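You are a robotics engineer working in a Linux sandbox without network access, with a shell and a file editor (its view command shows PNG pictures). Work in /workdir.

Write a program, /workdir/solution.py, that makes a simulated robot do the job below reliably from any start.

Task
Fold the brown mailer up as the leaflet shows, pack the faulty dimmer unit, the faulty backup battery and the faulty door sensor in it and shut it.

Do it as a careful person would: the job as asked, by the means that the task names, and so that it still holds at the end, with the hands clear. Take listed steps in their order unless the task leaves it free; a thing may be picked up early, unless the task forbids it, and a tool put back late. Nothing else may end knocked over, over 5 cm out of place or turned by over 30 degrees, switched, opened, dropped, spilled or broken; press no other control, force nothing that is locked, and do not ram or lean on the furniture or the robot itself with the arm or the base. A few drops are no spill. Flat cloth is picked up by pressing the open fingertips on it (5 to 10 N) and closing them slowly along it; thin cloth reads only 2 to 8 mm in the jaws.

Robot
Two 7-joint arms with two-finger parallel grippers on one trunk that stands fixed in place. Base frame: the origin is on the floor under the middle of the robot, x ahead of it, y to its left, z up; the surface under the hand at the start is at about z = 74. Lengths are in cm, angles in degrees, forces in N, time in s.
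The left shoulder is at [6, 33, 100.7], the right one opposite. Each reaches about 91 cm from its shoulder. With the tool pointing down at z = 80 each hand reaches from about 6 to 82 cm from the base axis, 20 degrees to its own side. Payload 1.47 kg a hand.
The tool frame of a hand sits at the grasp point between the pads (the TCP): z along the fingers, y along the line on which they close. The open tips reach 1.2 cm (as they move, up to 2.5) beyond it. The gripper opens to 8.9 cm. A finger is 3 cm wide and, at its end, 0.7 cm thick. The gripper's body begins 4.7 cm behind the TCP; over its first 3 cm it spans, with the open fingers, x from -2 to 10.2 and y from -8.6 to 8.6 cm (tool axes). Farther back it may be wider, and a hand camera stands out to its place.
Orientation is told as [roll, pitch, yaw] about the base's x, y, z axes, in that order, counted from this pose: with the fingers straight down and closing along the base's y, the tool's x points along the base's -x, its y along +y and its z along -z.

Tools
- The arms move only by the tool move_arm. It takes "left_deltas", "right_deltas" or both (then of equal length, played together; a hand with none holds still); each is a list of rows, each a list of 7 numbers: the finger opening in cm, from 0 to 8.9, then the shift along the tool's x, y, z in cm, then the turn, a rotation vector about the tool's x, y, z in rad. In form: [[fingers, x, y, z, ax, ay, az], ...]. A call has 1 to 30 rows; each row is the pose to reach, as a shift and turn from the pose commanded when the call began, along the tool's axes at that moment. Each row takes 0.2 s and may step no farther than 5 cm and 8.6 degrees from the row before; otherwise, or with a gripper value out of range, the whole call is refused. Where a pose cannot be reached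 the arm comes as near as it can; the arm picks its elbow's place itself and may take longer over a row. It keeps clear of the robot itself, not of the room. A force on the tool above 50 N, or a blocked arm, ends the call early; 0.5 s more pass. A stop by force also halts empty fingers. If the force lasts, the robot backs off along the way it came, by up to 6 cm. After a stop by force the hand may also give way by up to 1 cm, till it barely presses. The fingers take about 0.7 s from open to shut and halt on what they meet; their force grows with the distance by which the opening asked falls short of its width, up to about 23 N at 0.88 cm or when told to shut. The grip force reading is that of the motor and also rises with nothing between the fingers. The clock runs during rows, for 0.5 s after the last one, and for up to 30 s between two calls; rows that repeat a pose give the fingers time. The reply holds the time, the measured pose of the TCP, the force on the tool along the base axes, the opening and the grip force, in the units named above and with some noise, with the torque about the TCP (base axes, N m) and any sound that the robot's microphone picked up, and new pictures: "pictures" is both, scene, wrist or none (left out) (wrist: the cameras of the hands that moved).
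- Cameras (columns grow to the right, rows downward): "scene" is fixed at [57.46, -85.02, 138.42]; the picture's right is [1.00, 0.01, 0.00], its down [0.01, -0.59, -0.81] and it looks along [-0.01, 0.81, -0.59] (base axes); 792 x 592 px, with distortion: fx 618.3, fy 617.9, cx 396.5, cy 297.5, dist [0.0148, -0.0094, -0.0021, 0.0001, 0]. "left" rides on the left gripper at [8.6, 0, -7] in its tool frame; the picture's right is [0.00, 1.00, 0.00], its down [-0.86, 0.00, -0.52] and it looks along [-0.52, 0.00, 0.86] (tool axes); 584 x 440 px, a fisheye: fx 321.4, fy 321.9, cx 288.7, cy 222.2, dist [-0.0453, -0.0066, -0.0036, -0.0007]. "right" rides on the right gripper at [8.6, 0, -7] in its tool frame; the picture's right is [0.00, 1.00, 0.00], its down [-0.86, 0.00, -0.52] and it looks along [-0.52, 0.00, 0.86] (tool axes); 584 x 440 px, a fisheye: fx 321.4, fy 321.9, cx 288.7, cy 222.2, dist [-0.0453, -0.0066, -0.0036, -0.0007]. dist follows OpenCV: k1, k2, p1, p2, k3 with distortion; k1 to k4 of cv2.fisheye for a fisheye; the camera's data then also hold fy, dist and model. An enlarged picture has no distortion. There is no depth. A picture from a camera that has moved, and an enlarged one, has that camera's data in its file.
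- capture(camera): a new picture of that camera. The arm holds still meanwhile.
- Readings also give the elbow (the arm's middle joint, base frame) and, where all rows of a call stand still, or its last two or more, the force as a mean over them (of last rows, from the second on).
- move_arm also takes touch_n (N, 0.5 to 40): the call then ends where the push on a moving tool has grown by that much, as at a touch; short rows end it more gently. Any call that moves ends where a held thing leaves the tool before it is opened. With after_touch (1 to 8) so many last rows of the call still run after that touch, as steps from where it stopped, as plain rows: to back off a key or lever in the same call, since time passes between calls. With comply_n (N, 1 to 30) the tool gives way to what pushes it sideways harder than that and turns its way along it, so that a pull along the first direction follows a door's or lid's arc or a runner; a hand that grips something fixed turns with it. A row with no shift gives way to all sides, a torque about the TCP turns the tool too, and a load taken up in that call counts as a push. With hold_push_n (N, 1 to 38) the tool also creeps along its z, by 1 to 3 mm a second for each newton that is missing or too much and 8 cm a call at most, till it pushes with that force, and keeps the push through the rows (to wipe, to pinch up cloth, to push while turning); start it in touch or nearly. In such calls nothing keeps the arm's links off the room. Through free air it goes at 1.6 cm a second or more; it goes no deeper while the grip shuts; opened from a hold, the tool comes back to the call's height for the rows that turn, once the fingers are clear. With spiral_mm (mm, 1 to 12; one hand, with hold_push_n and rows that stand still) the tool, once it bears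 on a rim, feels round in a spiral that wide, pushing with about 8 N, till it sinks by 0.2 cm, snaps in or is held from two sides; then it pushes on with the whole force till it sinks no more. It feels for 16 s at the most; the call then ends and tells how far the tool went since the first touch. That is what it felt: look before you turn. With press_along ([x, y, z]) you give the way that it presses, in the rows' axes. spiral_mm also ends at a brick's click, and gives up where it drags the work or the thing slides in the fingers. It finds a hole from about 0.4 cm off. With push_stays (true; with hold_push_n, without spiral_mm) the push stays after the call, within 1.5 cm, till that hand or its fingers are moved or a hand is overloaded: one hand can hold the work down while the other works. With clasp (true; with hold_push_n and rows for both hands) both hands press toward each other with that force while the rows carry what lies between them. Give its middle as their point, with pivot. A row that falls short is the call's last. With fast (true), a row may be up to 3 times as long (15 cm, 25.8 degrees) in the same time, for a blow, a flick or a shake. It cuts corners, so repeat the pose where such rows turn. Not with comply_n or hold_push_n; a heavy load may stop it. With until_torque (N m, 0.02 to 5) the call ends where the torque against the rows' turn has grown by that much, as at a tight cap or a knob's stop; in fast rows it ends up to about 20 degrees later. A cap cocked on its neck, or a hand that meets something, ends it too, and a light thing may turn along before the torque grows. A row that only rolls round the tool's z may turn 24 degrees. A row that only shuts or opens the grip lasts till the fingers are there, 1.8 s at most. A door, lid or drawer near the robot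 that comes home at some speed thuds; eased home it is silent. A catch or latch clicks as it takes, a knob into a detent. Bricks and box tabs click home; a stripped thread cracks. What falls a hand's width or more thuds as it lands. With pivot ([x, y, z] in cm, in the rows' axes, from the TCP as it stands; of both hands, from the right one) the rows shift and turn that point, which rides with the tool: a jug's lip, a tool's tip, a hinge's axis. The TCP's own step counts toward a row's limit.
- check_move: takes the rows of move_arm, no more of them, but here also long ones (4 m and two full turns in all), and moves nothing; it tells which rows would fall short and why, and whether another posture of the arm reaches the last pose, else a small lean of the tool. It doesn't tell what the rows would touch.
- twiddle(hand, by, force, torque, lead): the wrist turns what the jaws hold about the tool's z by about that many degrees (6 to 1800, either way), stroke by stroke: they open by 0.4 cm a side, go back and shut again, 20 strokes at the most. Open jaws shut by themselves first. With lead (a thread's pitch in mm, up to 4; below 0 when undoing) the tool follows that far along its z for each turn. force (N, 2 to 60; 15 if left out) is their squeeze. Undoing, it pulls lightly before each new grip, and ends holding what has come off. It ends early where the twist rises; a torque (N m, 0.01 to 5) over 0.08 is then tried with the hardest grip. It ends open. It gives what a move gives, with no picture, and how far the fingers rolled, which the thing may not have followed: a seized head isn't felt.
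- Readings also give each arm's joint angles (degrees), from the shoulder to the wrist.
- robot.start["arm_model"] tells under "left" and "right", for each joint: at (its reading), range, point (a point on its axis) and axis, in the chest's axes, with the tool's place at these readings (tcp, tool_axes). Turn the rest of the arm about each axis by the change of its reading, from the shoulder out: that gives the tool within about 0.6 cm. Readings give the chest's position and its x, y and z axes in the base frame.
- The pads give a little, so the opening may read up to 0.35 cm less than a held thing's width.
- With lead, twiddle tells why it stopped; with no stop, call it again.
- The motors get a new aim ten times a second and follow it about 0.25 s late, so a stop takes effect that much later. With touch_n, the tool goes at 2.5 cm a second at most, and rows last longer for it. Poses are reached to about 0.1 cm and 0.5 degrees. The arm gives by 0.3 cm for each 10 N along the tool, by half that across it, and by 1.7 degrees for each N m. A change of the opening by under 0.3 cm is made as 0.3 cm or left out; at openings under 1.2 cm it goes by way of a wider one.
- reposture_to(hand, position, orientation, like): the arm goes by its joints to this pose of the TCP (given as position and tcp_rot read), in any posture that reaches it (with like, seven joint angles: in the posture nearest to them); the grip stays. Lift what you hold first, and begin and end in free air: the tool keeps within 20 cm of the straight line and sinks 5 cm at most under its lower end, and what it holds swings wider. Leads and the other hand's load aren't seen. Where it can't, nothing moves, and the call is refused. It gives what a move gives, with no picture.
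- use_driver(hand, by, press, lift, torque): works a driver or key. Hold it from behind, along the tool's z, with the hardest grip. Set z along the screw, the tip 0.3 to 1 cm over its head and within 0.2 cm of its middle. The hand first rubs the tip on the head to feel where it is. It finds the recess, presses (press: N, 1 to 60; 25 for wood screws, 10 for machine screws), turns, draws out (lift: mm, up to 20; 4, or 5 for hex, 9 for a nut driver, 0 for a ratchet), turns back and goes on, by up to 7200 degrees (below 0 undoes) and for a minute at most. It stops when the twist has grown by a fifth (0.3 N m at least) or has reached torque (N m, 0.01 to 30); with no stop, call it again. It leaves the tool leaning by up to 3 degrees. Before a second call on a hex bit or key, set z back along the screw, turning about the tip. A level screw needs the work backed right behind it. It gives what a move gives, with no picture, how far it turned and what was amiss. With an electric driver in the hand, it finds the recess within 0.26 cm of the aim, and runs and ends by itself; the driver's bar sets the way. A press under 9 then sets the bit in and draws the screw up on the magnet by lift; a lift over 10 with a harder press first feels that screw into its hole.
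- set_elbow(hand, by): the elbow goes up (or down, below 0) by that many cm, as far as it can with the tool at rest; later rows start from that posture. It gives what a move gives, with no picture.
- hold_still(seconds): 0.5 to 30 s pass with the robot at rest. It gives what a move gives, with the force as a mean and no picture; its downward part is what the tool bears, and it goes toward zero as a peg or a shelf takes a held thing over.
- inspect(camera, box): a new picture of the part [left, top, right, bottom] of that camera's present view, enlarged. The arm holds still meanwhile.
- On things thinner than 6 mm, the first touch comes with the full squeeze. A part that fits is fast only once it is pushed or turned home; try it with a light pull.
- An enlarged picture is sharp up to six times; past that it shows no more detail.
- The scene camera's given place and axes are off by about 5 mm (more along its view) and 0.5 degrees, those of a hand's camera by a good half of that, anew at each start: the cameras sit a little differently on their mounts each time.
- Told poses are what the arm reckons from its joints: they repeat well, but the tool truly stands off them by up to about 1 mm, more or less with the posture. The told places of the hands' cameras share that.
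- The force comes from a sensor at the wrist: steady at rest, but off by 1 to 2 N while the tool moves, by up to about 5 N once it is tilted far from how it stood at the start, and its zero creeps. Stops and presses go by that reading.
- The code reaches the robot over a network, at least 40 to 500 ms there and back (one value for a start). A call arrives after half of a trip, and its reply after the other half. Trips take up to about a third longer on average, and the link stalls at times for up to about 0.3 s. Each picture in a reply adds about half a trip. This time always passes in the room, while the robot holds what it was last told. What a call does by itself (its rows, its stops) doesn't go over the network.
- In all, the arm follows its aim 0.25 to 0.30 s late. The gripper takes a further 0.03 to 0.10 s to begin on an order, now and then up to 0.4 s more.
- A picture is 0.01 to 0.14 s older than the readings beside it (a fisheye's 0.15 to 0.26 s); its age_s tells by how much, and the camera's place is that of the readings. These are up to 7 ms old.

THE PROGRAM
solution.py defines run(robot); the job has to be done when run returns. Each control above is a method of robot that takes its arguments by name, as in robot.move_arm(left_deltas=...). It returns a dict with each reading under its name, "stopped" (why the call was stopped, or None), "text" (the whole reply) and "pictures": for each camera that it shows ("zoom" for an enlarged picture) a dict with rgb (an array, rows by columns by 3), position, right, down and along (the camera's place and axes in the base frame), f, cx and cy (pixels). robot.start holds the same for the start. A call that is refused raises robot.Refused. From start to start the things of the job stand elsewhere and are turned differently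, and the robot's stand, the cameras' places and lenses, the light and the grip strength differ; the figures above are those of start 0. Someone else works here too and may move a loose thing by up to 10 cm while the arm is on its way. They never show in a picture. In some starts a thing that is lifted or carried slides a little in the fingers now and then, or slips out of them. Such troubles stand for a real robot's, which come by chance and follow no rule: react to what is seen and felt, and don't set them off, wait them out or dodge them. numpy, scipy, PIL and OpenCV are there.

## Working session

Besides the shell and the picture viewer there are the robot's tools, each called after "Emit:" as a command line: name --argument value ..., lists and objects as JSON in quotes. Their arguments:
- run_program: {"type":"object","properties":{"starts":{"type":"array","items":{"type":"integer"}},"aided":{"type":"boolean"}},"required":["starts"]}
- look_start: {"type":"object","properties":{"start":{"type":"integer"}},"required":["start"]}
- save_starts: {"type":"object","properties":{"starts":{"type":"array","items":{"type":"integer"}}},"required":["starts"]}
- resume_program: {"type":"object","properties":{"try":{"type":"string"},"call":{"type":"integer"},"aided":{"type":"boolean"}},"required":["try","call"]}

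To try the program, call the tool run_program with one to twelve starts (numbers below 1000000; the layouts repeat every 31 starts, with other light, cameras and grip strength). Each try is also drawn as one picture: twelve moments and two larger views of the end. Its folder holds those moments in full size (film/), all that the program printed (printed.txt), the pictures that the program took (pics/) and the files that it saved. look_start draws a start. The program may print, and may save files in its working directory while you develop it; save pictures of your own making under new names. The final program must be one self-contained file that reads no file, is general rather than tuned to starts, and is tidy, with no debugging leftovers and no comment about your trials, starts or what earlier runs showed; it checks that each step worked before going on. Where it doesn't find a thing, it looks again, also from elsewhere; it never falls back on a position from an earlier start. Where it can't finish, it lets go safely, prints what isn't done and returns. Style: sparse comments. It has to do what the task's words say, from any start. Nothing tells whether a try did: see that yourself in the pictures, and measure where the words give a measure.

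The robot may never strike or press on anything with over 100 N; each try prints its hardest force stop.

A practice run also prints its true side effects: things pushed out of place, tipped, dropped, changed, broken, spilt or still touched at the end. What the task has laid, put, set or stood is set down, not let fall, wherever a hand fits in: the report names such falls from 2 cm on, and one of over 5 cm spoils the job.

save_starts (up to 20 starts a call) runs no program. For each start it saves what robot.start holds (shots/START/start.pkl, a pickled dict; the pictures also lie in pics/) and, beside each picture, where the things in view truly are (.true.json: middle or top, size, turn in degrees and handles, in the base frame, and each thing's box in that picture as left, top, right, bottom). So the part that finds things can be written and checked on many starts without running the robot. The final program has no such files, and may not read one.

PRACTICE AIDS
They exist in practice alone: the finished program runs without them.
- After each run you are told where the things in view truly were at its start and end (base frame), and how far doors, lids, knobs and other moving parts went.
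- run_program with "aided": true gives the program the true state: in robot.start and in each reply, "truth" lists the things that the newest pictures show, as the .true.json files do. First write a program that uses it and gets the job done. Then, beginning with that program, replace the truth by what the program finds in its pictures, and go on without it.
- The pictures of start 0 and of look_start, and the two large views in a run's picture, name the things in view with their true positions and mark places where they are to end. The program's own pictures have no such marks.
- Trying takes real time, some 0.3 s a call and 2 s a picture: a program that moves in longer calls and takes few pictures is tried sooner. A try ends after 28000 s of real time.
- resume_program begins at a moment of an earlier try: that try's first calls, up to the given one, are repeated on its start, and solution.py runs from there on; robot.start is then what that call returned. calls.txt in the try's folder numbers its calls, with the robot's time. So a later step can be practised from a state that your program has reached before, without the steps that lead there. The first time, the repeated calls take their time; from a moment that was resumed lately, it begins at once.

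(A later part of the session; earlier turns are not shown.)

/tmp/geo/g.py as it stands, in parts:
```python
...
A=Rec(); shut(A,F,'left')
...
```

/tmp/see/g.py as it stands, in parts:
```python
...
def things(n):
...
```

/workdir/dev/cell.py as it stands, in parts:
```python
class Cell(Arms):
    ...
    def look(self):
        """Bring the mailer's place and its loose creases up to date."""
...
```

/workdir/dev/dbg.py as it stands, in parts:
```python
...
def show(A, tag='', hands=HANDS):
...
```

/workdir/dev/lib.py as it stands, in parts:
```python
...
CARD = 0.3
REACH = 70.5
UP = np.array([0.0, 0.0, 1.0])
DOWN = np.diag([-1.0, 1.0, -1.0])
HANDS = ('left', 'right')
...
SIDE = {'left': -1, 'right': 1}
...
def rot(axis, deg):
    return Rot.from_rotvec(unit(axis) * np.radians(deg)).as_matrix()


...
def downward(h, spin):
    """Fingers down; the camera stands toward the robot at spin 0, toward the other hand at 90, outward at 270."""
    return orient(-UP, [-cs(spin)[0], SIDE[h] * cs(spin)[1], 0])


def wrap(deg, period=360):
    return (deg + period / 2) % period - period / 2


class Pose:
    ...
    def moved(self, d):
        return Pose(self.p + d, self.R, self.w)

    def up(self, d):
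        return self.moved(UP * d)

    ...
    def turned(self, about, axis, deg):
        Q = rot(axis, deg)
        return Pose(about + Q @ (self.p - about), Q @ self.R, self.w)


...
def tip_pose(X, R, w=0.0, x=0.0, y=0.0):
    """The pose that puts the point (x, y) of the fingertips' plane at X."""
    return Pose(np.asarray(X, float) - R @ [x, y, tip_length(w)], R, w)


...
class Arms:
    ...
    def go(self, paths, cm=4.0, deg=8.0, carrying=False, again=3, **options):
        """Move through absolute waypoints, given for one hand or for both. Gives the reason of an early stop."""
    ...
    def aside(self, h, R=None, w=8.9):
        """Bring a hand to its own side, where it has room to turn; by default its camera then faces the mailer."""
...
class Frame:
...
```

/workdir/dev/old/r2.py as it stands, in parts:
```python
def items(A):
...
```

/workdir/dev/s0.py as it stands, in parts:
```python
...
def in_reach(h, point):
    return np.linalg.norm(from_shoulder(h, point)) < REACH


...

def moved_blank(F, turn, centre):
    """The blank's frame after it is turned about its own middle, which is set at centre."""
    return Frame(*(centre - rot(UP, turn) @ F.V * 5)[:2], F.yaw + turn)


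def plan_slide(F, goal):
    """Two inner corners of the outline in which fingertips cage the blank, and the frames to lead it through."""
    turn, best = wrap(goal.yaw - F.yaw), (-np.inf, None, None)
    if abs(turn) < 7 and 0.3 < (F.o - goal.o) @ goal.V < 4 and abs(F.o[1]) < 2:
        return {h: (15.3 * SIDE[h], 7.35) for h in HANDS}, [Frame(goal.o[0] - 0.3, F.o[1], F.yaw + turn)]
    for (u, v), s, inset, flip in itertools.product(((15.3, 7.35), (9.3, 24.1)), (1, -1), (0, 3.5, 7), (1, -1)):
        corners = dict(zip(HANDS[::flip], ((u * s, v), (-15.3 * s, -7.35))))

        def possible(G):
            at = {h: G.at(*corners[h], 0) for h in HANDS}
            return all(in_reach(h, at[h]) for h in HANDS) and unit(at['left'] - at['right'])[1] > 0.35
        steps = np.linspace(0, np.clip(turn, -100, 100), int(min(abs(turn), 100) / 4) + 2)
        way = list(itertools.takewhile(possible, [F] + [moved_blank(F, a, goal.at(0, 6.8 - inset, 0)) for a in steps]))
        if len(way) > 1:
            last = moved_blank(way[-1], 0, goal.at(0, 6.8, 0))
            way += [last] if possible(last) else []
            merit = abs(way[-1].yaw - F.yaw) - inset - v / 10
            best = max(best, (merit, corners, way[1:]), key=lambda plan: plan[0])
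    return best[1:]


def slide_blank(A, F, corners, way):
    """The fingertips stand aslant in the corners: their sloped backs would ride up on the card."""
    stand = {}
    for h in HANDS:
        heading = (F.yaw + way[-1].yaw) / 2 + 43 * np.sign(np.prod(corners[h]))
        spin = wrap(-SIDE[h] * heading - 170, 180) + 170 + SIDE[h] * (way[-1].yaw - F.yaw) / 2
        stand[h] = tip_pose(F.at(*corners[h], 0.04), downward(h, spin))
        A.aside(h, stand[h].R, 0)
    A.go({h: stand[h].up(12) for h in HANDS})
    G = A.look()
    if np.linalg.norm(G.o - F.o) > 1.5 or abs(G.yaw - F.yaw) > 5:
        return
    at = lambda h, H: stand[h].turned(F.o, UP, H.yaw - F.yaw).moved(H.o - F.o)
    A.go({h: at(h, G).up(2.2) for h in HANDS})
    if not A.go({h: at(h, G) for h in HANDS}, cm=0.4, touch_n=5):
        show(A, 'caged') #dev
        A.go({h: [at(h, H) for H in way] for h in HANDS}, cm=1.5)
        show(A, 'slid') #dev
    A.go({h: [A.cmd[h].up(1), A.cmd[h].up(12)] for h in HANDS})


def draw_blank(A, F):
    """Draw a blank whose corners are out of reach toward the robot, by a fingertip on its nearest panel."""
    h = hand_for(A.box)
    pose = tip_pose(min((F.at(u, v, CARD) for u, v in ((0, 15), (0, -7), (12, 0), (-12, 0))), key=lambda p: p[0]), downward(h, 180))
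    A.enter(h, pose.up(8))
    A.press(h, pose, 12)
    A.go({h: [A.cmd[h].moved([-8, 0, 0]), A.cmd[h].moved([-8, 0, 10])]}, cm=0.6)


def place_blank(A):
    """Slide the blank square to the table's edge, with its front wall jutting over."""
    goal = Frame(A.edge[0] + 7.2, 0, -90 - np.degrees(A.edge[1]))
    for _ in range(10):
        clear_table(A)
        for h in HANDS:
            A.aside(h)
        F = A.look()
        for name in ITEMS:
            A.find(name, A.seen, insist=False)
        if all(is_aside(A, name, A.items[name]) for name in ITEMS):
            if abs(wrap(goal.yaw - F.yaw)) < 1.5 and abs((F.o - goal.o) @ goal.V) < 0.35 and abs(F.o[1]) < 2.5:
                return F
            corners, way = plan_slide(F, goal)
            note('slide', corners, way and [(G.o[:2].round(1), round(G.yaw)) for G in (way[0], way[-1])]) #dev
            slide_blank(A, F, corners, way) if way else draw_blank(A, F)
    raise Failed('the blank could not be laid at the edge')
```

```bash
cd /workdir && cat dev/f1.py dev/f2.py
```

```text
def both(part, angle):
    return {f'{h} {part}': angle for h in HANDS}


def lid_push(F, angle, r, u, yaw, pitch):
    """The right fingertips bear on the lid, r from the back wall's crease, when that wall stands at this angle."""
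    c, s = cs(angle)
    n = UP * c - F.V * s
    R = orient((-F.U * cs(yaw)[0] - F.V * cs(yaw)[1]) * cs(pitch)[0] - UP * cs(pitch)[1], UP)
    return touching(F.at(u, 5.41, 0.15) + (F.V * c + UP * s) * r - n * 0.15, R, n)


SWEEP = [(40, 11.5, 7.5, 3, 5), (50, 11.5, 7.5, 6, 5), (60, 11.5, 7.5, 10, 5), (75, 11.5, 7.5, 13, 5), (90, 11.5, 7.5, 15, 5),
         (105, 11, 7, 18, 10), (120, 10, 6.5, 20, 20), (132, 8.5, 5.5, 15, 35), (138, 7.2, 4.5, 10, 45), (141, 6.3, 4, 5, 50)]


def raise_back(A, F):
    """Rock the blank over the table's edge, reach under the lid, and break the back wall's crease."""
    R = F.hand(0, -30, [0, -1, 0])
    lever, base = (tip_pose(F.at(0, v, CARD), R, 8.9, 1.5, 0) for v in (-11.5, -1.5))
    under = lambda u: lid_push(F, 33, 11.5, u, 0, 7)
    A.enter('left', lever.up(10))
    A.enter('right', under(22).up(6))
    A.go({'left': lever.up(0.5), 'right': under(17)})
    A.go({'left': lever.up(-2.5)}, cm=0.4)
    truth(A, 'seesaw') #dev
    A.go({'right': under(7.5)}, cm=2)
    A.go({'left': [lever.up(k) for k in (-2, -1.5, -1, -0.5, 0, 5)]}, cm=2)
    A.go({'left': [base.up(4), base.up(3), base.up(2)]})
    A.press('left', base, 16)
    truth(A, 'held') #dev
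    A.go({'right': [lid_push(F, *k) for k in SWEEP[:6] + SWEEP[4::-1]]}, cm=1.8)
    A.go({'left': [base.up(2), base.moved(-F.V * 6 + UP * 8), base.moved(-F.U * 22 - F.V * 6 + UP * 10)]})
    A.expect(8, {'back': 41})
    A.expect(3, {'lid': 0})


def overfold_back(A, F):
    """Hold a side flap down and fold the back wall so far that it springs back to upright."""
    flap = lambda F: tip_pose(F.at(-18.5, 0, CARD), F.hand(-25, 0, [-1, 0, 0]), 8.9, 1.5, 0)
    A.enter('left', flap(F).up(8))
    A.press('left', flap(A.look()), 30)
    show(A, 'flap held', 'left') #dev
    F = A.look()
    flat = lid_push(F, *SWEEP[-1]).up(-2.6)
    A.go({'right': [lid_push(F, *k) for k in SWEEP[2:]] + [flat.up(k) for k in (2, 1.5, 1, 0.5, 0)]}, cm=1.5)
    for _ in range(3):
        short = A.measured('right').p[2] - flat.p[2]
        if short > 0.1 and A.force('right')[2] < 32:
            A.go({'right': [A.cmd['right'].up(-min(short, 0.5))] * 3})
    A.wait(8)
    show(A, 'fold'); truth(A, 'fold') #dev
    A.go({'right': [lid_push(F, *k) for k in SWEEP[:2:-1]] + [lid_push(F, 75, 11.5, 18, 5, 0)]}, cm=1.8)
    A.go({'left': A.cmd['left'].up(8)})
    A.aside('right')
    A.expect(6, {'back': 96})
    A.expect(20, both('back ear', -41))
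    return A.look()


def wall_grip(F, h, angle=90, w=0.0, over=3.8):
    """The front wall's edge, raised to that angle, lies on the front finger's pad."""
    s, lean = SIDE[h], min(28, 90 - angle)
    R = rot(F.U, lean) @ F.hand(20 * s, 0, [s, 0, 0])
    edge = F.at(6.2 * s, -5.41 - 7.2 * cs(angle)[0], 0.15 + 7.2 * cs(angle)[1])
    inward = rot(F.U, lean) @ F.V
    return tip_pose(edge + inward * (w / 2 - 0.15 * min(w, 1)), R, w).back(-over)


def raise_front(A, F):
    """The right hand holds the base down; the left lifts the jutting front wall and keeps hold of it."""
    base = tip_pose(F.at(4, -0.5, CARD), F.hand(30, 0, [1, 0, 0]), 0.0, 1.5, 0)
    A.enter('right', base.back(9).moved(-F.V * 5))
    truth(A, 'in') #dev
    A.go({'right': [base.back(6).moved(-F.V * 2), base.back(3)]})
    A.press('right', base, 20)
    show(A, 'base held', 'right') #dev
    F = A.look()
    start = wall_grip(F, 'left', 0, 8.9, 2.4).moved(-F.V * 2.6)
    A.enter('left', start.up(9))
    way = [wall_grip(F, 'left', a, 8.9 - max(0, a - 30) / 12, 2.4 + max(0, a - 50) / 28) for a in range(0, 91, 6)]
    A.go({'left': [start, start.moved(F.V * 1.8)] + way}, cm=2)
    A.go({'left': [wall_grip(F, 'left', 90, w) for w in (3, 2, 1, 0, 0, 0)]})
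    A.go({'right': [base.up(1), base.back(10)]})
    show(A, 'free', 'left') #dev
    A.aside('right')
    A.expect(3, {'front': 90})
    return A.look()


def ears(A, F, h):
    s = SIDE[h]

    def finger(u, v, z, lean, toward, spin):
        heading = lambda deg: F.U * s * cs(deg)[0] - F.V * cs(deg)[1]
        return tip_pose(F.at(u * s, v, z), orient(-heading(toward) * cs(lean)[1] - UP * cs(lean)[0], heading(spin)))
    back = [finger(*k) for k in (
        (11.0, 13.0, 2.6, 45, 0, 0), (11.0, 9.5, 2.6, 45, 0, 0), (12.2, 7.6, 2.6, 45, 0, 0), (12.5, 6.0, 2.6, 45, 15, 20),
        (12.3, 4.5, 2.6, 40, 30, 45), (11.7, 3.4, 2.6, 32, 45, 65), (10.7, 2.6, 2.6, 26, 60, 78), (9.5, 2.0, 2.6, 23, 70, 78),
        (8.2, 1.8, 2.4, 23, 75, 78), (6.9, 2.0, 2.2, 23, 78, 78), (5.8, 2.6, 2.2, 23, 78, 78))]
    front = [finger(*k, 15, 0, 0) for k in (
        (16.8, 0, 3.2), (16.8, -8.6, 3.2), (12.2, -8.6, 3.2), (12.4, -6.0, 3.2), (12.2, -4.3, 3.2), (11.6, -3.2, 3.2),
        (10.6, -2.5, 3.2), (9.4, -2.2, 3.4), (8.2, -2.1, 3.8), (6.9, -2.3, 4.3), (5.7, -2.9, 4.6))]
    A.enter(h, back[0].moved(F.U * s * 10 + UP * 3))
    for way in (back, front):
        A.go({h: way}, cm=3)
        A.wait(3)
        show(A, 'ear', h); truth(A, 'ear') #dev
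        A.go({h: way[:5:-1] + [way[6].moved(F.U * s * 3)]})
    A.aside(h)
    A.expect(8, {f'{h} front ear': 88, f'{h} back ear': 88, 'back': 85})
    return A.look()


def nudge_back(A, F, h):
    s = SIDE[h]
    at = lambda u, v: tip_pose(F.at(u * s, v, 13.0), F.hand(45 * s, 0, [s, 0, 0]))
    A.enter(h, at(21, 11.5))
    A.go({h: at(12, 11.5)})
    A.go({h: at(12, 7.55)}, cm=1.0)
    A.wait(2)
    A.go({h: [at(12, 9), at(21, 9)]})
    A.aside(h)
    A.expect(4, {'back': 88})
    return A.look()


def take_wall(A, F, h):
    grip = wall_grip(F, h, 90, 0.0)
    wide = grip.width(3.0)
    A.enter(h, wide.back(7))
    A.go({h: [wide, grip, grip, grip, grip]}, cm=2)
    show(A, 'both on wall') #dev
    let_go(A, OTHER[h])
    A.aside(OTHER[h])
    return A.look()


def let_go(A, h, w=4.0, back=8):
    at = A.cmd[h].width(w)
    A.go({h: [at, at, at, at.back(back)]}, cm=3)


def side_wall(A, F, h):
    s, other = SIDE[h], OTHER[h]

    def finger(a, z, lean, w, y):
        """The leading finger's point y from its pad (toward its back) goes to (a, z)."""
        R = F.hand(lean * s, 0, [0, -1, 0])
        inward = -np.sign(R[:, 1] @ F.U * s)
        return tip_pose(F.at(a * s, -1.6, z), R, w, 0, inward * (w / 2 + y))

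    def lift(angle, rise=0.0):
        c, k = cs(angle)
        lean, w = 35 - 10 * angle / 90, np.clip((angle - 30) / 6, 0, 8.9)
        if angle < 60:
            return finger(8.83 + 15.2 * c, 15.2 * k + rise, lean, w, 1.3).back(-2.4)
        return finger(8.98 + 12.9 * c, 12.9 * k, lean, w, 0.7)

    def roll(angle):
        c, k = cs(angle)
        lean = min(30, (180 - angle) / 2)
        w = min(8.9, 2 * 5.3 * cs((180 - angle) / 2)[1] + 1.6)
        return finger(8.83 - 0.85 * angle / 180 - 5.3 * k, 7.45 + 0.3 * k + 5.3 * c, lean, w, 0.7 * (angle < 90))
    level = A.cmd[other]
    tilted = lambda deg: level.turned(F.at(-8.83 * s, 0, 0), F.V, -s * deg)
    A.enter(h, lift(0, 3.2).moved(F.U * s * 2.5 + UP * 6))
    A.go({other: tilted(6), h: lift(0, 3.2).moved(F.U * s * 2.5)}, cm=2, deg=2)
    A.go({h: [lift(0, 3.2), lift(15), lift(20), lift(25), lift(30)], other: [tilted(k) for k in (6, 6, 4, 2, 0)]}, cm=1)
    A.go({h: [lift(a) for a in range(35, 91, 5)]})
    truth(A, 'up', other) #dev
    A.go({h: [roll(a) for a in range(10, 91, 10)]})
    A.go({h: [roll(a) for a in range(100, 151, 10)]})
    pinch = tip_pose(F.at(8.485 * s, -1.6, 1.8), F.hand(0, 0, [0, -1, 0]), 0.0)
    rocked = lambda deg, w=0: pinch.turned(F.at(8.485 * s, 0, 1.8), F.V, s * deg).width(w)
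    A.go({h: [roll(155), roll(160)]})
    truth(A, '160', other) #dev
    A.go({h: [tip_pose(F.at(7.6 * s, -1.6, 1.8), pinch.R, 3.0), tip_pose(F.at(7.8 * s, -1.6, 1.8), pinch.R, 2.4)]})
    A.go({h: [pinch.moved(-F.U * s * 0.3)] * 4})
    A.go({h: [rocked(k) for k in (2, 4, 6, 8, 8)]})
    A.go({h: [rocked(k) for k in (6, 3, 0, 0)]})
    A.go({h: [rocked(k).up(-0.3) for k in (-2, -4, -6, -6)]})
    show(A, 'inward'); truth(A, 'inward') #dev
    A.go({h: [pinch.up(-0.3)] * 2})
    A.box.update({f'{h} outer': 90, f'{h} top': 80, f'{h} inner': 100, f'{h} front ear': 90, f'{h} back ear': 90})
    for part in ('front ear', 'back ear'):
        A.loose.pop(f'{h} {part}')


def fold(A):
    F = place_blank(A)
    note('PLACED', A.robot.n, A.last['time_s']) #dev
    raise_back(A, F)
    F = overfold_back(A, F)
    F = raise_front(A, F)
    F = ears(A, F, 'right')
    F = take_wall(A, F, 'right')
    F = ears(A, F, 'left')
    F = nudge_back(A, F, 'left')
    clicks = A.clicks
    side_wall(A, F, 'left')
    if A.clicks - clicks < 2:
        raise Failed('left side not latched')
    let_go(A, 'right')
    A.aside('right')
    F = A.look()
    side_wall(A, F, 'right')
    if A.clicks - clicks < 4:
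        raise Failed('right side not latched')
    A.go({h: A.cmd[h].moved(F.V * np.clip(58.5 - F.o[0], 0, 4) + UP * 0.3) for h in HANDS}, cm=1)
    A.box['x'] += np.clip(58.5 - F.o[0], 0, 4)
    for h in HANDS:
        let_go(A, h)
        A.aside(h)
    note('FOLDED', A.robot.n, A.last['time_s']) #dev
    return A.look()


def in_hand(A, h, name, grip):
    """Where the item would lie if the hand went back to the pose in which it gripped it."""
    A.wait(0.5)
    picture, now = dict(A.robot.capture(camera=h)['pictures'][h]), A.measured(h)
    Q = grip.R @ now.R.T
    picture.update({k: Q @ picture[k] for k in ('right', 'down', 'along')}, position=grip.p + Q @ (picture['position'] - now.p))
    state, share, _ = fit(ITEMS[name], [View(h, picture, A.mounts)], A.items[name], dict(x=0.5, y=0.5, z=0.3, yaw=3), (1.3, 0.8, 0.5, 0.4))
    note('   in hand', (spot(state) - spot(A.items[name])).round(2)[:2], state['z'], wrap(state['yaw'] - A.items[name]['yaw']), share) #dev
    return state if share > 0.4 else A.items[name]


def pack(A, F, name, level):
    """Lay an item on the pile in the box; the dimmer is so long that it has to lie aslant."""
    _, width, thick = SIZE[name]
    aslant, lean, tilt, v = (52, 17, 7, 0.6) if name == 'dimmer' else (0, 10, 0, 0.3)
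    h, grip = take(A, name, lean)
    s, item = SIDE[h], A.items[name]
    to = -F.V * cs(aslant)[0] - F.U * s * cs(aslant)[1]
    front = np.cross(UP, to) * s
    put = grasp(F.at(0, v, level), to, width, lean).turned(F.at(0, v, level) + front * width / 2, np.cross(UP, front), tilt).width(0)
    over = put.up(8.4 - level).moved(-F.V * 1.2)
    beside = over.moved(F.U * s * 19)
    way = swung(grip.up(2.5), -s * (aslant - spin_for(item)), (beside.p + F.U * s * 10 - grip.p) * [1, 1, 0])
    stop = A.go({h: [grip.up(2.5)] + way + [beside.up(-5.5)]}, carrying=True)
    if not stop:
        slid = put.R @ grip.R.T @ (spot(in_hand(A, h, name, grip)) - spot(item))
        put, over = put.moved(-slid), over.moved(-slid)
        stop = A.go({h: [beside, over, put.up(7.6 - level).moved(-F.V * 0.3), put.up(1)]}, carrying=True)
    if stop:
        raise Failed('slipped')
    show(A, 'in', h); truth(A, 'in') #dev
    A.go({h: [put.up(0.3), put.up(-0.3), put.up(-0.3)]}, cm=0.4, touch_n=4, carrying=True)
    show(A, 'set', h) #dev
    free = A.cmd[h].width(width + 0.8)
    A.go({h: [free] * 3 + [free.up(4), over.width(free.w).up(1), beside.width(free.w).up(2)]})
    A.aside(h)
    return level + thick


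def hold_side(A, F, h):
    s = SIDE[h]
    grip = tip_pose(F.at(8.5 * s, -1.3, 4.2), F.hand(0, -24, [0, -1, 0]), 1.0)
    wide = grip.width(3.2)
    A.enter(h, wide.back(7))
    A.go({h: [wide, wide] + [grip.width(0)] * 4}, cm=2)
    show(A, 'side held', h) #dev


def tuck(A, F, h):
    s = SIDE[h]
    hinge = F.at(0, 5.41, 17.92)
    grip = tip_pose(hinge + F.U * s * 4.7 + UP * 3.6, orient(-F.U * s * cs(20)[0] - UP * cs(20)[1], -UP))
    at = lambda deg, w=0: grip.turned(hinge, F.U, deg).width(w)
    A.enter(h, at(0, 5).back(8))
    A.go({h: [at(0, 5)] + [at(0)] * 4}, cm=3)
    show(A, 'tuck held', h) #dev
    A.go({h: [at(k) for k in range(8, 113, 8)]})
    truth(A, 'tuck') #dev
    A.go({h: [at(k) for k in range(104, 55, -8)] + [at(56, 4)] * 3 + [at(56, 4).back(9)]})
    A.expect(8, {'tuck': 56})


def wing(A, F, h):
    s = SIDE[h]

    def roll(angle):
        c, k = cs(angle)
        w = max(4.5 * k + 0.3 + 0.6 * (angle < 115), 3.0 * (angle < 90))
        R = orient(-F.U * s, UP)
        corner = F.at((7.71 + 4.5 * c + 0.15 * k) * s, 5.41 - 4.5 * k + 0.15 * c + 1.2 * max(c, 0), 11.6)
        return tip_pose(corner + F.V * w / 2, R, w)
    start = roll(0).moved(F.V * 2)
    A.enter(h, start.back(8))
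    A.go({h: [start] + [roll(a) for a in range(0, 91, 15)]}, cm=3)
    A.go({h: [roll(a) for a in range(100, 161, 10)] + [roll(162)] * 2})
    A.wait(4)
    truth(A, 'wing') #dev
    A.go({h: [roll(a) for a in range(150, 79, -14)] + [roll(80).back(9)]})
    A.expect(8, {f'{h} wing': 94})


def shut(A, F, h):
    s = SIDE[h]
    flat = lambda v, z: F.V * v + UP * z

    def jaws(lid, bend, lean, slack=0.0):
        """One fingertip on the lid and the other on the tuck flap."""
        (c, k), (C, K) = cs(lid), cs(lid + bend)
        corner, down = F.at(0, 5.41, 7.45) + flat(-k, c) * 10.47, flat(cs(lean)[1], -cs(lean)[0])
        across = flat(cs(lean)[0], cs(lean)[1])
        on_tuck = corner + flat(-K, C) * min(4.8, corner[2] - TABLE - 8.1) + flat(C, K) * 0.15
        outer = flat(c, k)
        w = max((0.15 + (corner - on_tuck) @ outer) / (across @ outer), (corner - on_tuck) @ across + 0.15) + slack
        return tip_pose(on_tuck + across * w / 2, orient(down, F.U * s), w)

    def press(lid, r, w, lean):
        c, k = cs(lid)
        R = orient(flat(cs(lean)[1], -cs(lean)[0]), F.U * s)
        return tip_pose(F.at(0, 5.41, 7.45) + flat(-k, c) * r + flat(c, k) * 0.15 - flat(*cs(lean)) * w / 2, R, w)
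    start = jaws(0, 45, -12, 1.5)
    A.enter(h, start.up(4).moved(F.U * s * 3))
    A.go({h: [start.up(3), start] + [jaws(0, b, -12, 1.0) for b in range(55, 106, 10)] + [jaws(2, 113, -12, 0.3)]}, cm=3)
    A.go({h: [jaws(a, 115, a / 2 - 12) for a in range(6, 49, 6)]})
    A.go({h: [jaws(a, 115, a / 2 - 12) for a in (52, 56, 60, 64, 66)]})
    truth(A, '66', OTHER[h]) #dev
    A.go({h: [press(66 + 1.2 * k, 6.0, min(8.9, 5.0 + 0.4 * k), 21 - 2.1 * k) for k in range(1, 11)]})
    A.go({h: [press(a, 6, 8.9, 0) for a in range(80, 97, 2)]})
    A.wait(8)
    show(A, 'down', h); truth(A, 'down', OTHER[h]) #dev
    A.go({h: [A.cmd[h].up(k) for k in (0.3, 0.6, 1, 2, 6)]})
    A.aside(h)
    A.expect(4, {'lid': 90, 'tuck': 90})


def finish(A, F):
    level = CARD
    for name in SIZE:
        level = pack(A, F, name, level)
        F = A.look()
        note('   T', name, TRUTH.get(name)) #dev
    note('PACKED', A.robot.n, A.last['time_s']) #dev
    hold_side(A, F, 'left')
    F = A.look()
    tuck(A, F, 'right')
    wing(A, F, 'right')
    A.aside('right')
    F = A.look()
    hold_side(A, F, 'right')
    let_go(A, 'left', 3.2)
    A.aside('left')
    F = A.look()
    wing(A, F, 'left')
    let_go(A, 'right', 3.2)
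    for h in HANDS:
        A.aside(h)
    F = A.look()
    note('WINGS', A.robot.n) #dev
    shut(A, F, 'left')
    A.look()
    truth(A, 'end', full=True) #dev
```

```bash
cd /workdir; cat dev/tools.py dev/t.sh dev/b.sh dev/lgs.sh; cat /tmp/plan.py
```

```text
import sys, json, glob, time, pickle
np.set_printoptions(precision=2, suppress=True, linewidth=170)


def load(png):
    p = json.load(open(png[:-4] + '.json'))
    for k in ('position', 'right', 'down', 'along'):
        p[k] = np.array(p[k], float)
    p['rgb'] = cv2.imread(png)[:, :, ::-1].copy()
    return p


def things(n):
    T = {}
    for f in glob.glob(f'/workdir/shots/{n}/pics/*.true.json'):
        j = json.load(open(f)); j = j if isinstance(j, list) else j.get('things', j.get('truth'))
        for t in j:
            T[t['name']] = t
    return T


def start_views(n, mounts):
    return [View(c, load(f'/workdir/shots/{n}/pics/000_{c}.png'), mounts) for c in ('scene', 'left', 'right')]


def pic_view(f, mounts):
    n = f.split('_')[-1][:-4]
    return View(n, load(f), mounts)


def draw(v, thing, state, window=0.4, k=1.0, crop=True):
    im = np.clip(v.lens['rgb'][:, :, ::-1] * 1.25, 0, 255).astype(np.uint8)
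    im = cv2.resize(im, None, fx=k, fy=k, interpolation=cv2.INTER_CUBIC)
    q = lambda p: (int(round((p[0] + 0.5) * k - 0.5)), int(round((p[1] + 0.5) * k - 0.5)))
    o = v.outline(thing, state)
    for p in o[2]:
        cv2.circle(im, q(p), 1, (255, 0, 0), -1)
    for p in v.edges(thing, state, window)[0][2]:
        cv2.circle(im, q(p), 1, (0, 0, 255), -1)
    return im


def sheet(ims, cols, w, out='/workdir/v/a.png'):
    ims = [cv2.resize(i, (w, int(w * 0.75)), interpolation=cv2.INTER_AREA) for i in ims]
    ims += [ims[0] * 0] * (-len(ims) % cols)
    cv2.imwrite(out, np.vstack([np.hstack(ims[i:i + cols]) for i in range(0, len(ims), cols)]))


#!/bin/bash
# run a perception script (stdin) with the dev files loaded
mkdir -p /tmp/see; cd /tmp/see; (cd /workdir/dev; cat lib.py see.py ${FILES} tools.py; cat) > g.py; python3 g.py "$@"
#!/bin/bash
cd /workdir; dev/build.sh lib.py see.py dbg.py cell.py s0.py f1.py f2.py ${1:-main.py}; python3 -m pyflakes solution.py 2>/dev/null || python3 -c "import ast;ast.parse(open('solution.py').read())"
#!/bin/bash
# logs of the last N runs
for d in $(ls -d /workdir/runs/*/ | sort | tail -${1:-1}); do echo "== $(basename $d)"; grep -Ev "${2:-^$}" $d/log.txt | cut -c1-200; tail -4 $d/printed.txt | cut -c1-250; done
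edges={7:50,12:45,13:45,18:45}
for n in range(31):
    b=things(n)['brown mailer']; F=Frame(b['centre'][0],b['centre'][1],b['yaw']); goal=Frame(edges.get(n,40)+7.2,0,-90)
    out=[]
    for k in range(6):
        if abs(wrap(goal.yaw-F.yaw))<1.5 and abs((F.o-goal.o)@goal.V)<0.4: break
        c,way=plan_slide(F,goal)
        if not way: out.append('NONE'); break
        out.append(f"{max(v for u,v in c.values()):.0f}:{way[-1].yaw-F.yaw:.0f}@{way[0].at(0,5,0)[0]-goal.o[0]+7.2:.0f}")
        F=way[-1]
    print(n,round(wrap(-90-b['yaw'])),*out, end=' | ')
for e,x in ((50,68),(45,66),(40,66)):
  bad=[]
  for yaw in range(0,360,6):
    F=moved_blank(Frame(0,0,0),yaw,np.array([x,0,74.])); goal=Frame(e+7.2,0,-90)
    for k in range(8):
        if abs(wrap(goal.yaw-F.yaw))<1.5 and abs((F.o-goal.o)@goal.V)<0.4: break
        c,way=plan_slide(F,goal)
        if not way: k=9; break
        F=way[-1]
    bad.append(k)
  print('\n',e,x,''.join(map(str,bad)))
```

View /workdir/start0/pics/000_scene.png

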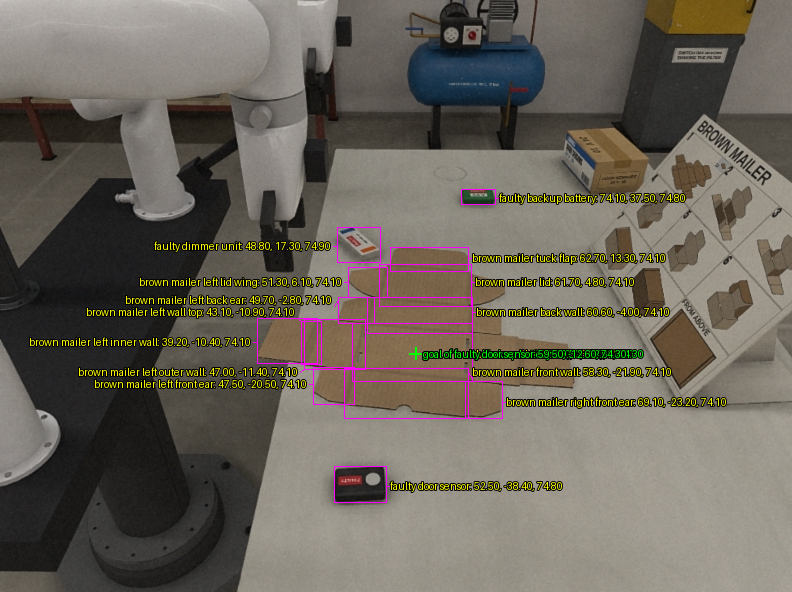

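```bash
cd /workdir && python3 - <<'E'
s=open('dev/s0.py').read()
a=s.index('def moved_blank'); b=s.index('def draw_blank')
new='''def plan_slide(F, goal):
    """Two inner corners of the outline in which fingers cage the blank, and the frames to lead it through."""
    turn, edge, best = wrap(goal.yaw - F.yaw), goal.o[0] - JUT, (-np.inf, None, None)
    if abs(turn) < 6 and 0.3 < (F.o - goal.o) @ goal.V < 4 and abs(F.o[1]) < 2:
        return {h: (17 * SIDE[h], 7.35) for h in HANDS}, [Frame(goal.o[0] - 0.3, F.o[1], F.yaw + turn)]
    for (u, v), s, flip in itertools.product(((13.7, 7.35), (7.95, 24.3)), (1, -1), (1, -1)):
        corners = dict(zip(HANDS[::flip], ((u * s, v), (-13.7 * s, -7.35))))

        def station(yaw):
            G = Frame(0, 0, yaw)
            nearest = min(G.at(*corner, 0)[0] for corner in corners.values())
            return Frame(edge + max(JUT + 6.5 - 5 * G.V[0], 1.0 - nearest), -5 * G.V[1], yaw)

        def possible(G):
            at = {h: G.at(u - 4.45 * np.sign(u), v, 0) for h, (u, v) in corners.items()}
            return (all(in_reach(h, at[h]) and G.at(*corners[h], 0)[0] > edge + 0.5 for h in HANDS)
                    and at['left'][1] - at['right'][1] > 11 and (G is F or G.at(0, 5, 0)[0] < edge + 21))
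        steps = np.linspace(0, np.clip(turn, -100, 100), int(min(abs(turn), 100) / 4) + 2)
        way = list(itertools.takewhile(possible, [F] + [station(F.yaw + a) for a in steps]))
        if len(way) > 1:
            best = max(best, (abs(way[-1].yaw - F.yaw) - v / 10, corners, way[1:]), key=lambda plan: plan[0])
    return best[1:]


def slide_blank(A, F, corners, way):
    """One finger of each open hand stands in a corner, with its pad and its side to the card; the other hovers."""
    stand = {}
    for h, (u, v) in corners.items():
        half = (way[-1].yaw - F.yaw) / 2
        spin = wrap(-SIDE[h] * (F.yaw + half + 90) - 170, 180) + 170 + SIDE[h] * half
        R = rot(F.V, 4.5 * np.sign(u)) @ downward(h, spin)
        stand[h] = tip_pose(F.at(u, v, 0), R, 8.9, 0, 4.45 * np.sign(u * R[:, 1] @ F.U))
        A.aside(h, R)
    A.go({h: stand[h].up(12) for h in HANDS})
    G = A.look()
    if np.linalg.norm(G.o - F.o) > 1.5 or abs(G.yaw - F.yaw) > 5:
        return

    def at(H, clear=0.0):
        return {h: stand[h].moved(F.R @ [*np.sign(corners[h]), 0] * clear).turned(F.o, UP, H.yaw - F.yaw).moved(H.o - F.o) for h in HANDS}
    A.go({h: pose.up(2.2) for h, pose in at(G, 0.4).items()})
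    if not A.go({h: pose.up(0.3) for h, pose in at(G, 0.4).items()}, cm=0.4, touch_n=5):
        A.go({h: [at(G, 0.4)[h]] * 2 + [at(G)[h]] for h in HANDS})
        show(A, 'caged') #dev
        A.go({h: [at(H)[h] for H in way] for h in HANDS}, cm=1.5, deg=4)
        show(A, 'slid') #dev
        A.go(at(way[-1], 0.4))
    A.go({h: [A.cmd[h].up(1), A.cmd[h].up(12)] for h in HANDS})


'''
s=s[:a]+new+s[b:]
s=s.replace("A.edge[0] + 7.2, 0","A.edge[0] + JUT, 0")
open('dev/s0.py','w').write(s)
l=open('dev/lib.py').read()
l=l.replace("REACH = 70.5\n","REACH = 70.5\nJUT = 7.2\n")
open('dev/lib.py','w').write(l)
E
cat > /tmp/plan.py <<'E'
edges={7:50,12:45,13:45,18:45}
for n in range(31):
    b=things(n)['brown mailer']; F=Frame(b['centre'][0],b['centre'][1],b['yaw']); goal=Frame(edges.get(n,40)+7.2,0,-90)
    out=[]
    for k in range(7):
        if abs(wrap(goal.yaw-F.yaw))<1.5 and abs((F.o-goal.o)@goal.V)<0.4: break
        c,way=plan_slide(F,goal)
        if not way: out.append('NONE'); break
        out.append(f"{max(v for u,v in c.values()):.0f}:{way[-1].yaw-F.yaw:.0f}@{way[0].at(0,5,0)[0]-goal.o[0]+7.2:.0f}")
        F=way[-1]
    print(n,round(wrap(-90-b['yaw'])),*out, end=' | ')
for e,x in ((50,68),(45,66),(40,66),(40,56)):
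  bad=[]
  for yaw in range(0,360,6):
    G=Frame(0,0,yaw); F=Frame(x-5*G.V[0],-5*G.V[1],yaw); goal=Frame(e+7.2,0,-90)
    for k in range(8):
        if abs(wrap(goal.yaw-F.yaw))<1.5 and abs((F.o-goal.o)@goal.V)<0.4: break
        c,way=plan_slide(F,goal)
        if not way: k=9; break
        F=way[-1]
    bad.append(k)
  print('\n',e,x,''.join(map(str,bad)))
E
FILES="dbg.py cell.py s0.py" dev/t.sh < /tmp/plan.py
```

```text
0 -83 7:-83@14 7:0@12 | 1 51 7:51@14 7:0@12 | 2 17 7:17@14 7:0@12 | 3 -138 24:-85@14 7:-53@14 7:0@12 | 4 -161 24:-100@17 7:-61@14 7:0@12 | 5 16 7:16@14 7:0@12 | 6 23 7:23@14 7:0@12 | 7 -151 24:-73@14 7:-78@14 7:0@12 | 8 10 7:10@14 7:0@12 | 9 14 7:14@14 7:0@12 | 10 -19 7:-19@14 7:0@12 | 11 26 7:26@14 7:0@12 | 12 -35 7:-35@14 7:0@12 | 13 0 | 14 162 24:100@17 7:62@14 7:0@12 | 15 74 7:74@14 7:0@12 | 16 93 7:93@15 7:0@12 | 17 -173 7:-92@14 7:-81@14 7:0@12 | 18 51 7:51@14 7:0@12 | 19 -151 7:-69@14 7:-82@14 7:0@12 | 20 -23 7:-23@18 7:0@12 | 21 -154 24:-100@15 7:-54@14 7:0@12 | 22 20 7:20@14 7:0@12 | 23 -42 7:-42@14 7:0@12 | 24 -48 7:-48@14 7:0@12 | 25 92 7:92@15 7:0@12 | 26 -12 7:-12@16 7:0@12 | 27 -15 7:-15@16 7:0@12 | 28 -8 7:-8@15 7:0@12 | 29 23 7:23@14 7:0@12 | 30 -8 7:-8@15 7:0@12 | 
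 50 68 333333333399999999999333333333339222222222222222222222222293

 45 66 333333333333999999933333333333332222222222222222222222222223

 40 66 333333333333999999933333333333332222222222222222222222222223

 40 56 223333333333333333333333333332222222222222222122222222222222
```

```bash
cd /workdir && dev/b.sh
```

```text
(no output)
```

Emit:
run_program --starts '[16,7]' --aided true

```text
start 16: the program ran to its end; ended at 332 s after 218 calls; force stops 1, the hardest at 50 N; side effects: returns box front is still touched; picture: runs/047_start16/film.png
truly, at the start (base frame, cm): brown mailer middle [62.2, 4.3, 74.1], turned 177.0 degrees; faulty dimmer unit middle [47.9, 37.2, 74.9], turned 123.0 degrees; brown mailer inside top [62.2, 3.9, 74.3], turned 177.0 degrees; faulty backup battery middle [60.1, 29.2, 74.8], turned -73.0 degrees; faulty door sensor middle [47.8, -24.8, 74.8], turned 70.0 degrees; brown mailer right back ear middle [50.9, -4.0, 74.1], turned to 0.0 degrees (shut 90.0, open 0.0); brown mailer right lid wing middle [50.9, -13.0, 74.1], turned to 0.0 degrees (shut 90.0, open 0.0); brown mailer right wall top middle [45.8, 5.2, 74.1], turned to 0.0 degrees (shut 90.0, open 0.0); brown mailer right outer wall middle [49.7, 5.0, 74.1], turned to -0.0 degrees (shut 90.0, open 0.0); brown mailer right inner wall middle [41.8, 5.4, 74.1], turned to 0.0 degrees (shut 90.0, open 0.0); brown mailer back wall middle [61.8, -4.7, 74.1], turned to -0.0 degrees (shut 90.0, open 0.0); brown mailer lid middle [61.3, -13.6, 74.1], turned to -0.0 degrees (shut 90.0, open 0.0); brown mailer tuck flap middle [60.8, -22.1, 74.1], turned to -0.0 degrees (shut 90.0, open 0.0); brown mailer right front ear middle [51.8, 13.8, 74.1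], turned to -0.0 degrees (shut 90.0, open 0.0); brown mailer front wall middle [62.7, 13.3, 74.1], turned to 0.0 degrees (shut 90.0, open 0.0); brown mailer left lid wing middle [71.7, -14.1, 74.1], turned to 0.0 degrees (shut 90.0, open 0.0)
truly, at the end (base frame, cm): brown mailer middle [46.8, 0.5, 74.2], turned -93.0 degrees; faulty dimmer unit middle [49.1, 43.0, 74.9], turned 90.0 degrees; brown mailer inside top [47.2, 0.5, 74.3], turned -93.0 degrees; faulty backup battery middle [59.0, 42.9, 74.8], turned -90.0 degrees; brown mailer front wall middle [41.4, 0.8, 77.8], turned to 88.7 degrees (shut 90.0, open 0.0); brown mailer left front ear middle [41.9, 11.6, 77.7], turned to 1.2 degrees (shut 90.0, open 0.0); brown mailer back wall middle [52.1, 0.3, 77.8], turned to 92.1 degrees (shut 90.0, open 0.0); brown mailer right front ear middle [40.9, -10.1, 77.7], turned to 0.1 degrees (shut 90.0, open 0.0); brown mailer right outer wall middle [46.3, -12.0, 74.2], turned to 0.1 degrees (shut 90.0, open 0.0); brown mailer right back ear middle [53.2, -10.1, 77.7], turned to -41.3 degrees (shut 90.0, open 0.0); brown mailer left outer wall middle [47.4, 13.0, 74.2], turned to 0.1 degrees (shut 90.0, open 0.0); brown mailer lid middle [51.7, 0.3, 86.7], turned to 0.7 degrees (shut 90.0, open 0.0); brown mailer right lid wing middle [51.3, -10.1, 86.6], turned to 0.3 degrees (shut 90.0, open 0.0); brown mailer left lid wing middle [52.2, 10.7, 86.6], turned to 0.0 degrees (shut 90.0, open 0.0); brown mailer left back ear middle [54.2, 10.5, 77.7], turned to -41.3 degrees (shut 90.0, open 0.0); brown mailer left wall top middle [47.6, 17.0, 74.2], turned to -0.8 degrees (shut 90.0, open 0.0)
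truly, parts that move: brown mailer right back ear turns from 90 (shut) to 0 (open) degrees: 0 at the start, -75.9 to 0.2 on the way, -41.3 at the end; brown mailer right lid wing turns from 90 (shut) to 0 (open) degrees: 0 at the start, 0 to 11.7 on the way, 0.3 at the end; brown mailer right wall top turns from 90 (shut) to 0 (open) degrees: 0 at the start, 0 to 0.4 on the way, 0.4 at the end; brown mailer right outer wall turns from 90 (shut) to 0 (open) degrees: -0 at the start, -0.4 to 0.1 on the way, 0.1 at the end; brown mailer right inner wall turns from 90 (shut) to 0 (open) degrees: 0 at the start, 0 to 0.5 on the way, 0.5 at the end; brown mailer back wall turns from 90 (shut) to 0 (open) degrees: -0 at the start, -0.9 to 161.8 on the way, 92.1 at the end; brown mailer lid turns from 90 (shut) to 0 (open) degrees: -0 at the start, -0 to 4.4 on the way, 0.7 at the end; brown mailer tuck flap turns from 90 (shut) to 0 (open) degrees: -0 at the start, -0 to -0 on the way, 0 at the end
Not done: stopped in row 5 (right hand): the force on the tool passed its limit at 50 N (the readings are from after the stop); the commanded pose is now the measured one

start 7: the program ran to its end; ended at 140 s after 92 calls; force stops 0; side effects: none; picture: runs/047_start7/film.png
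truly, at the start (base frame, cm): brown mailer middle [69.8, 0.1, 74.1], turned 61.0 degrees; faulty dimmer unit middle [63.0, 37.4, 74.9], turned 4.0 degrees; brown mailer inside top [69.4, 0.3, 74.3], turned 61.0 degrees; faulty backup battery middle [70.8, 26.1, 74.8], turned -73.0 degrees; faulty door sensor middle [59.9, -30.4, 74.8], turned 107.0 degrees; brown mailer left inner wall middle [59.9, -17.8, 74.1], turned to 0.0 degrees (shut 90.0, open 0.0); brown mailer left lid wing middle [49.1, -0.4, 74.1], turned to 0.0 degrees (shut 90.0, open 0.0); brown mailer left back ear middle [56.7, -5.2, 74.1], turned to 0.0 degrees (shut 90.0, open 0.0); brown mailer left wall top middle [61.8, -14.4, 74.1], turned to 0.0 degrees (shut 90.0, open 0.0); brown mailer left outer wall middle [63.7, -10.9, 74.1], turned to -0.0 degrees (shut 90.0, open 0.0); brown mailer lid middle [54.0, 8.7, 74.1], turned to -0.0 degrees (shut 90.0, open 0.0); brown mailer back wall middle [61.8, 4.4, 74.1], turned to -0.0 degrees (shut 90.0, open 0.0); brown mailer left front ear middle [72.3, -13.7, 74.1], turned to -0.0 degrees (shut 90.0, open 0.0); brown mailer tuck flap middle [46.5, 12.8, 74.1], turned to -0.0 degrees (shut 90.0, open 0.0)
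truly, at the end (base frame, cm): brown mailer middle [65.3, -4.3, 74.2], turned -9.0 degrees; faulty dimmer unit middle [59.0, 43.1, 74.9], turned -90.0 degrees; brown mailer inside top [65.4, -3.9, 74.3], turned -9.0 degrees; faulty backup battery middle [68.9, 43.0, 74.8], turned -90.0 degrees; brown mailer left front ear middle [53.2, -11.4, 74.2], turned to 0.0 degrees (shut 90.0, open 0.0); brown mailer tuck flap middle [69.3, 21.9, 74.2], turned to 0.0 degrees (shut 90.0, open 0.0); brown mailer right lid wing middle [78.3, 11.8, 74.2], turned to 0.0 degrees (shut 90.0, open 0.0); brown mailer lid middle [68.1, 13.5, 74.2], turned to -0.0 degrees (shut 90.0, open 0.0); brown mailer left outer wall middle [53.0, -2.4, 74.1], turned to -0.0 degrees (shut 90.0, open 0.0); brown mailer front wall middle [64.0, -13.2, 74.2], turned to 0.0 degrees (shut 90.0, open 0.0); brown mailer left wall top middle [49.0, -1.8, 74.2], turned to 0.1 degrees (shut 90.0, open 0.0); brown mailer left inner wall middle [45.2, -1.2, 74.2], turned to 0.0 degrees (shut 90.0, open 0.0); brown mailer right back ear middle [77.5, 2.9, 74.2], turned to 0.0 degrees (shut 90.0, open 0.0); brown mailer back wall middle [66.7, 4.7, 74.2], turned to 0.0 degrees (shut 90.0, open 0.0); brown mailer left lid wing middle [57.8, 15.0, 74.2], turned to 0.0 degrees (shut 90.0, open 0.0); brown mailer left back ear middle [55.9, 6.2, 74.2], turned to 0.0 degrees (shut 90.0, open 0.0)
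truly, parts that move: brown mailer left inner wall turns from 90 (shut) to 0 (open) degrees: 0 at the start, 0 to 0 on the way, 0 at the end; brown mailer left lid wing turns from 90 (shut) to 0 (open) degrees: 0 at the start, 0 to 0 on the way, 0 at the end; brown mailer left back ear turns from 90 (shut) to 0 (open) degrees: 0 at the start, 0 to 0 on the way, 0 at the end; brown mailer left wall top turns from 90 (shut) to 0 (open) degrees: 0 at the start, 0 to 0.1 on the way, 0.1 at the end; brown mailer left outer wall turns from 90 (shut) to 0 (open) degrees: -0 at the start, -0 to -0 on the way, -0 at the end; brown mailer lid turns from 90 (shut) to 0 (open) degrees: -0 at the start, -0 to -0 on the way, -0 at the end; brown mailer back wall turns from 90 (shut) to 0 (open) degrees: -0 at the start, -0 to -0 on the way, 0 at the end; brown mailer left front ear turns from 90 (shut) to 0 (open) degrees: -0 at the start, -0 to -0 on the way, 0 at the end
Not done: the left hand cannot reach its place
```

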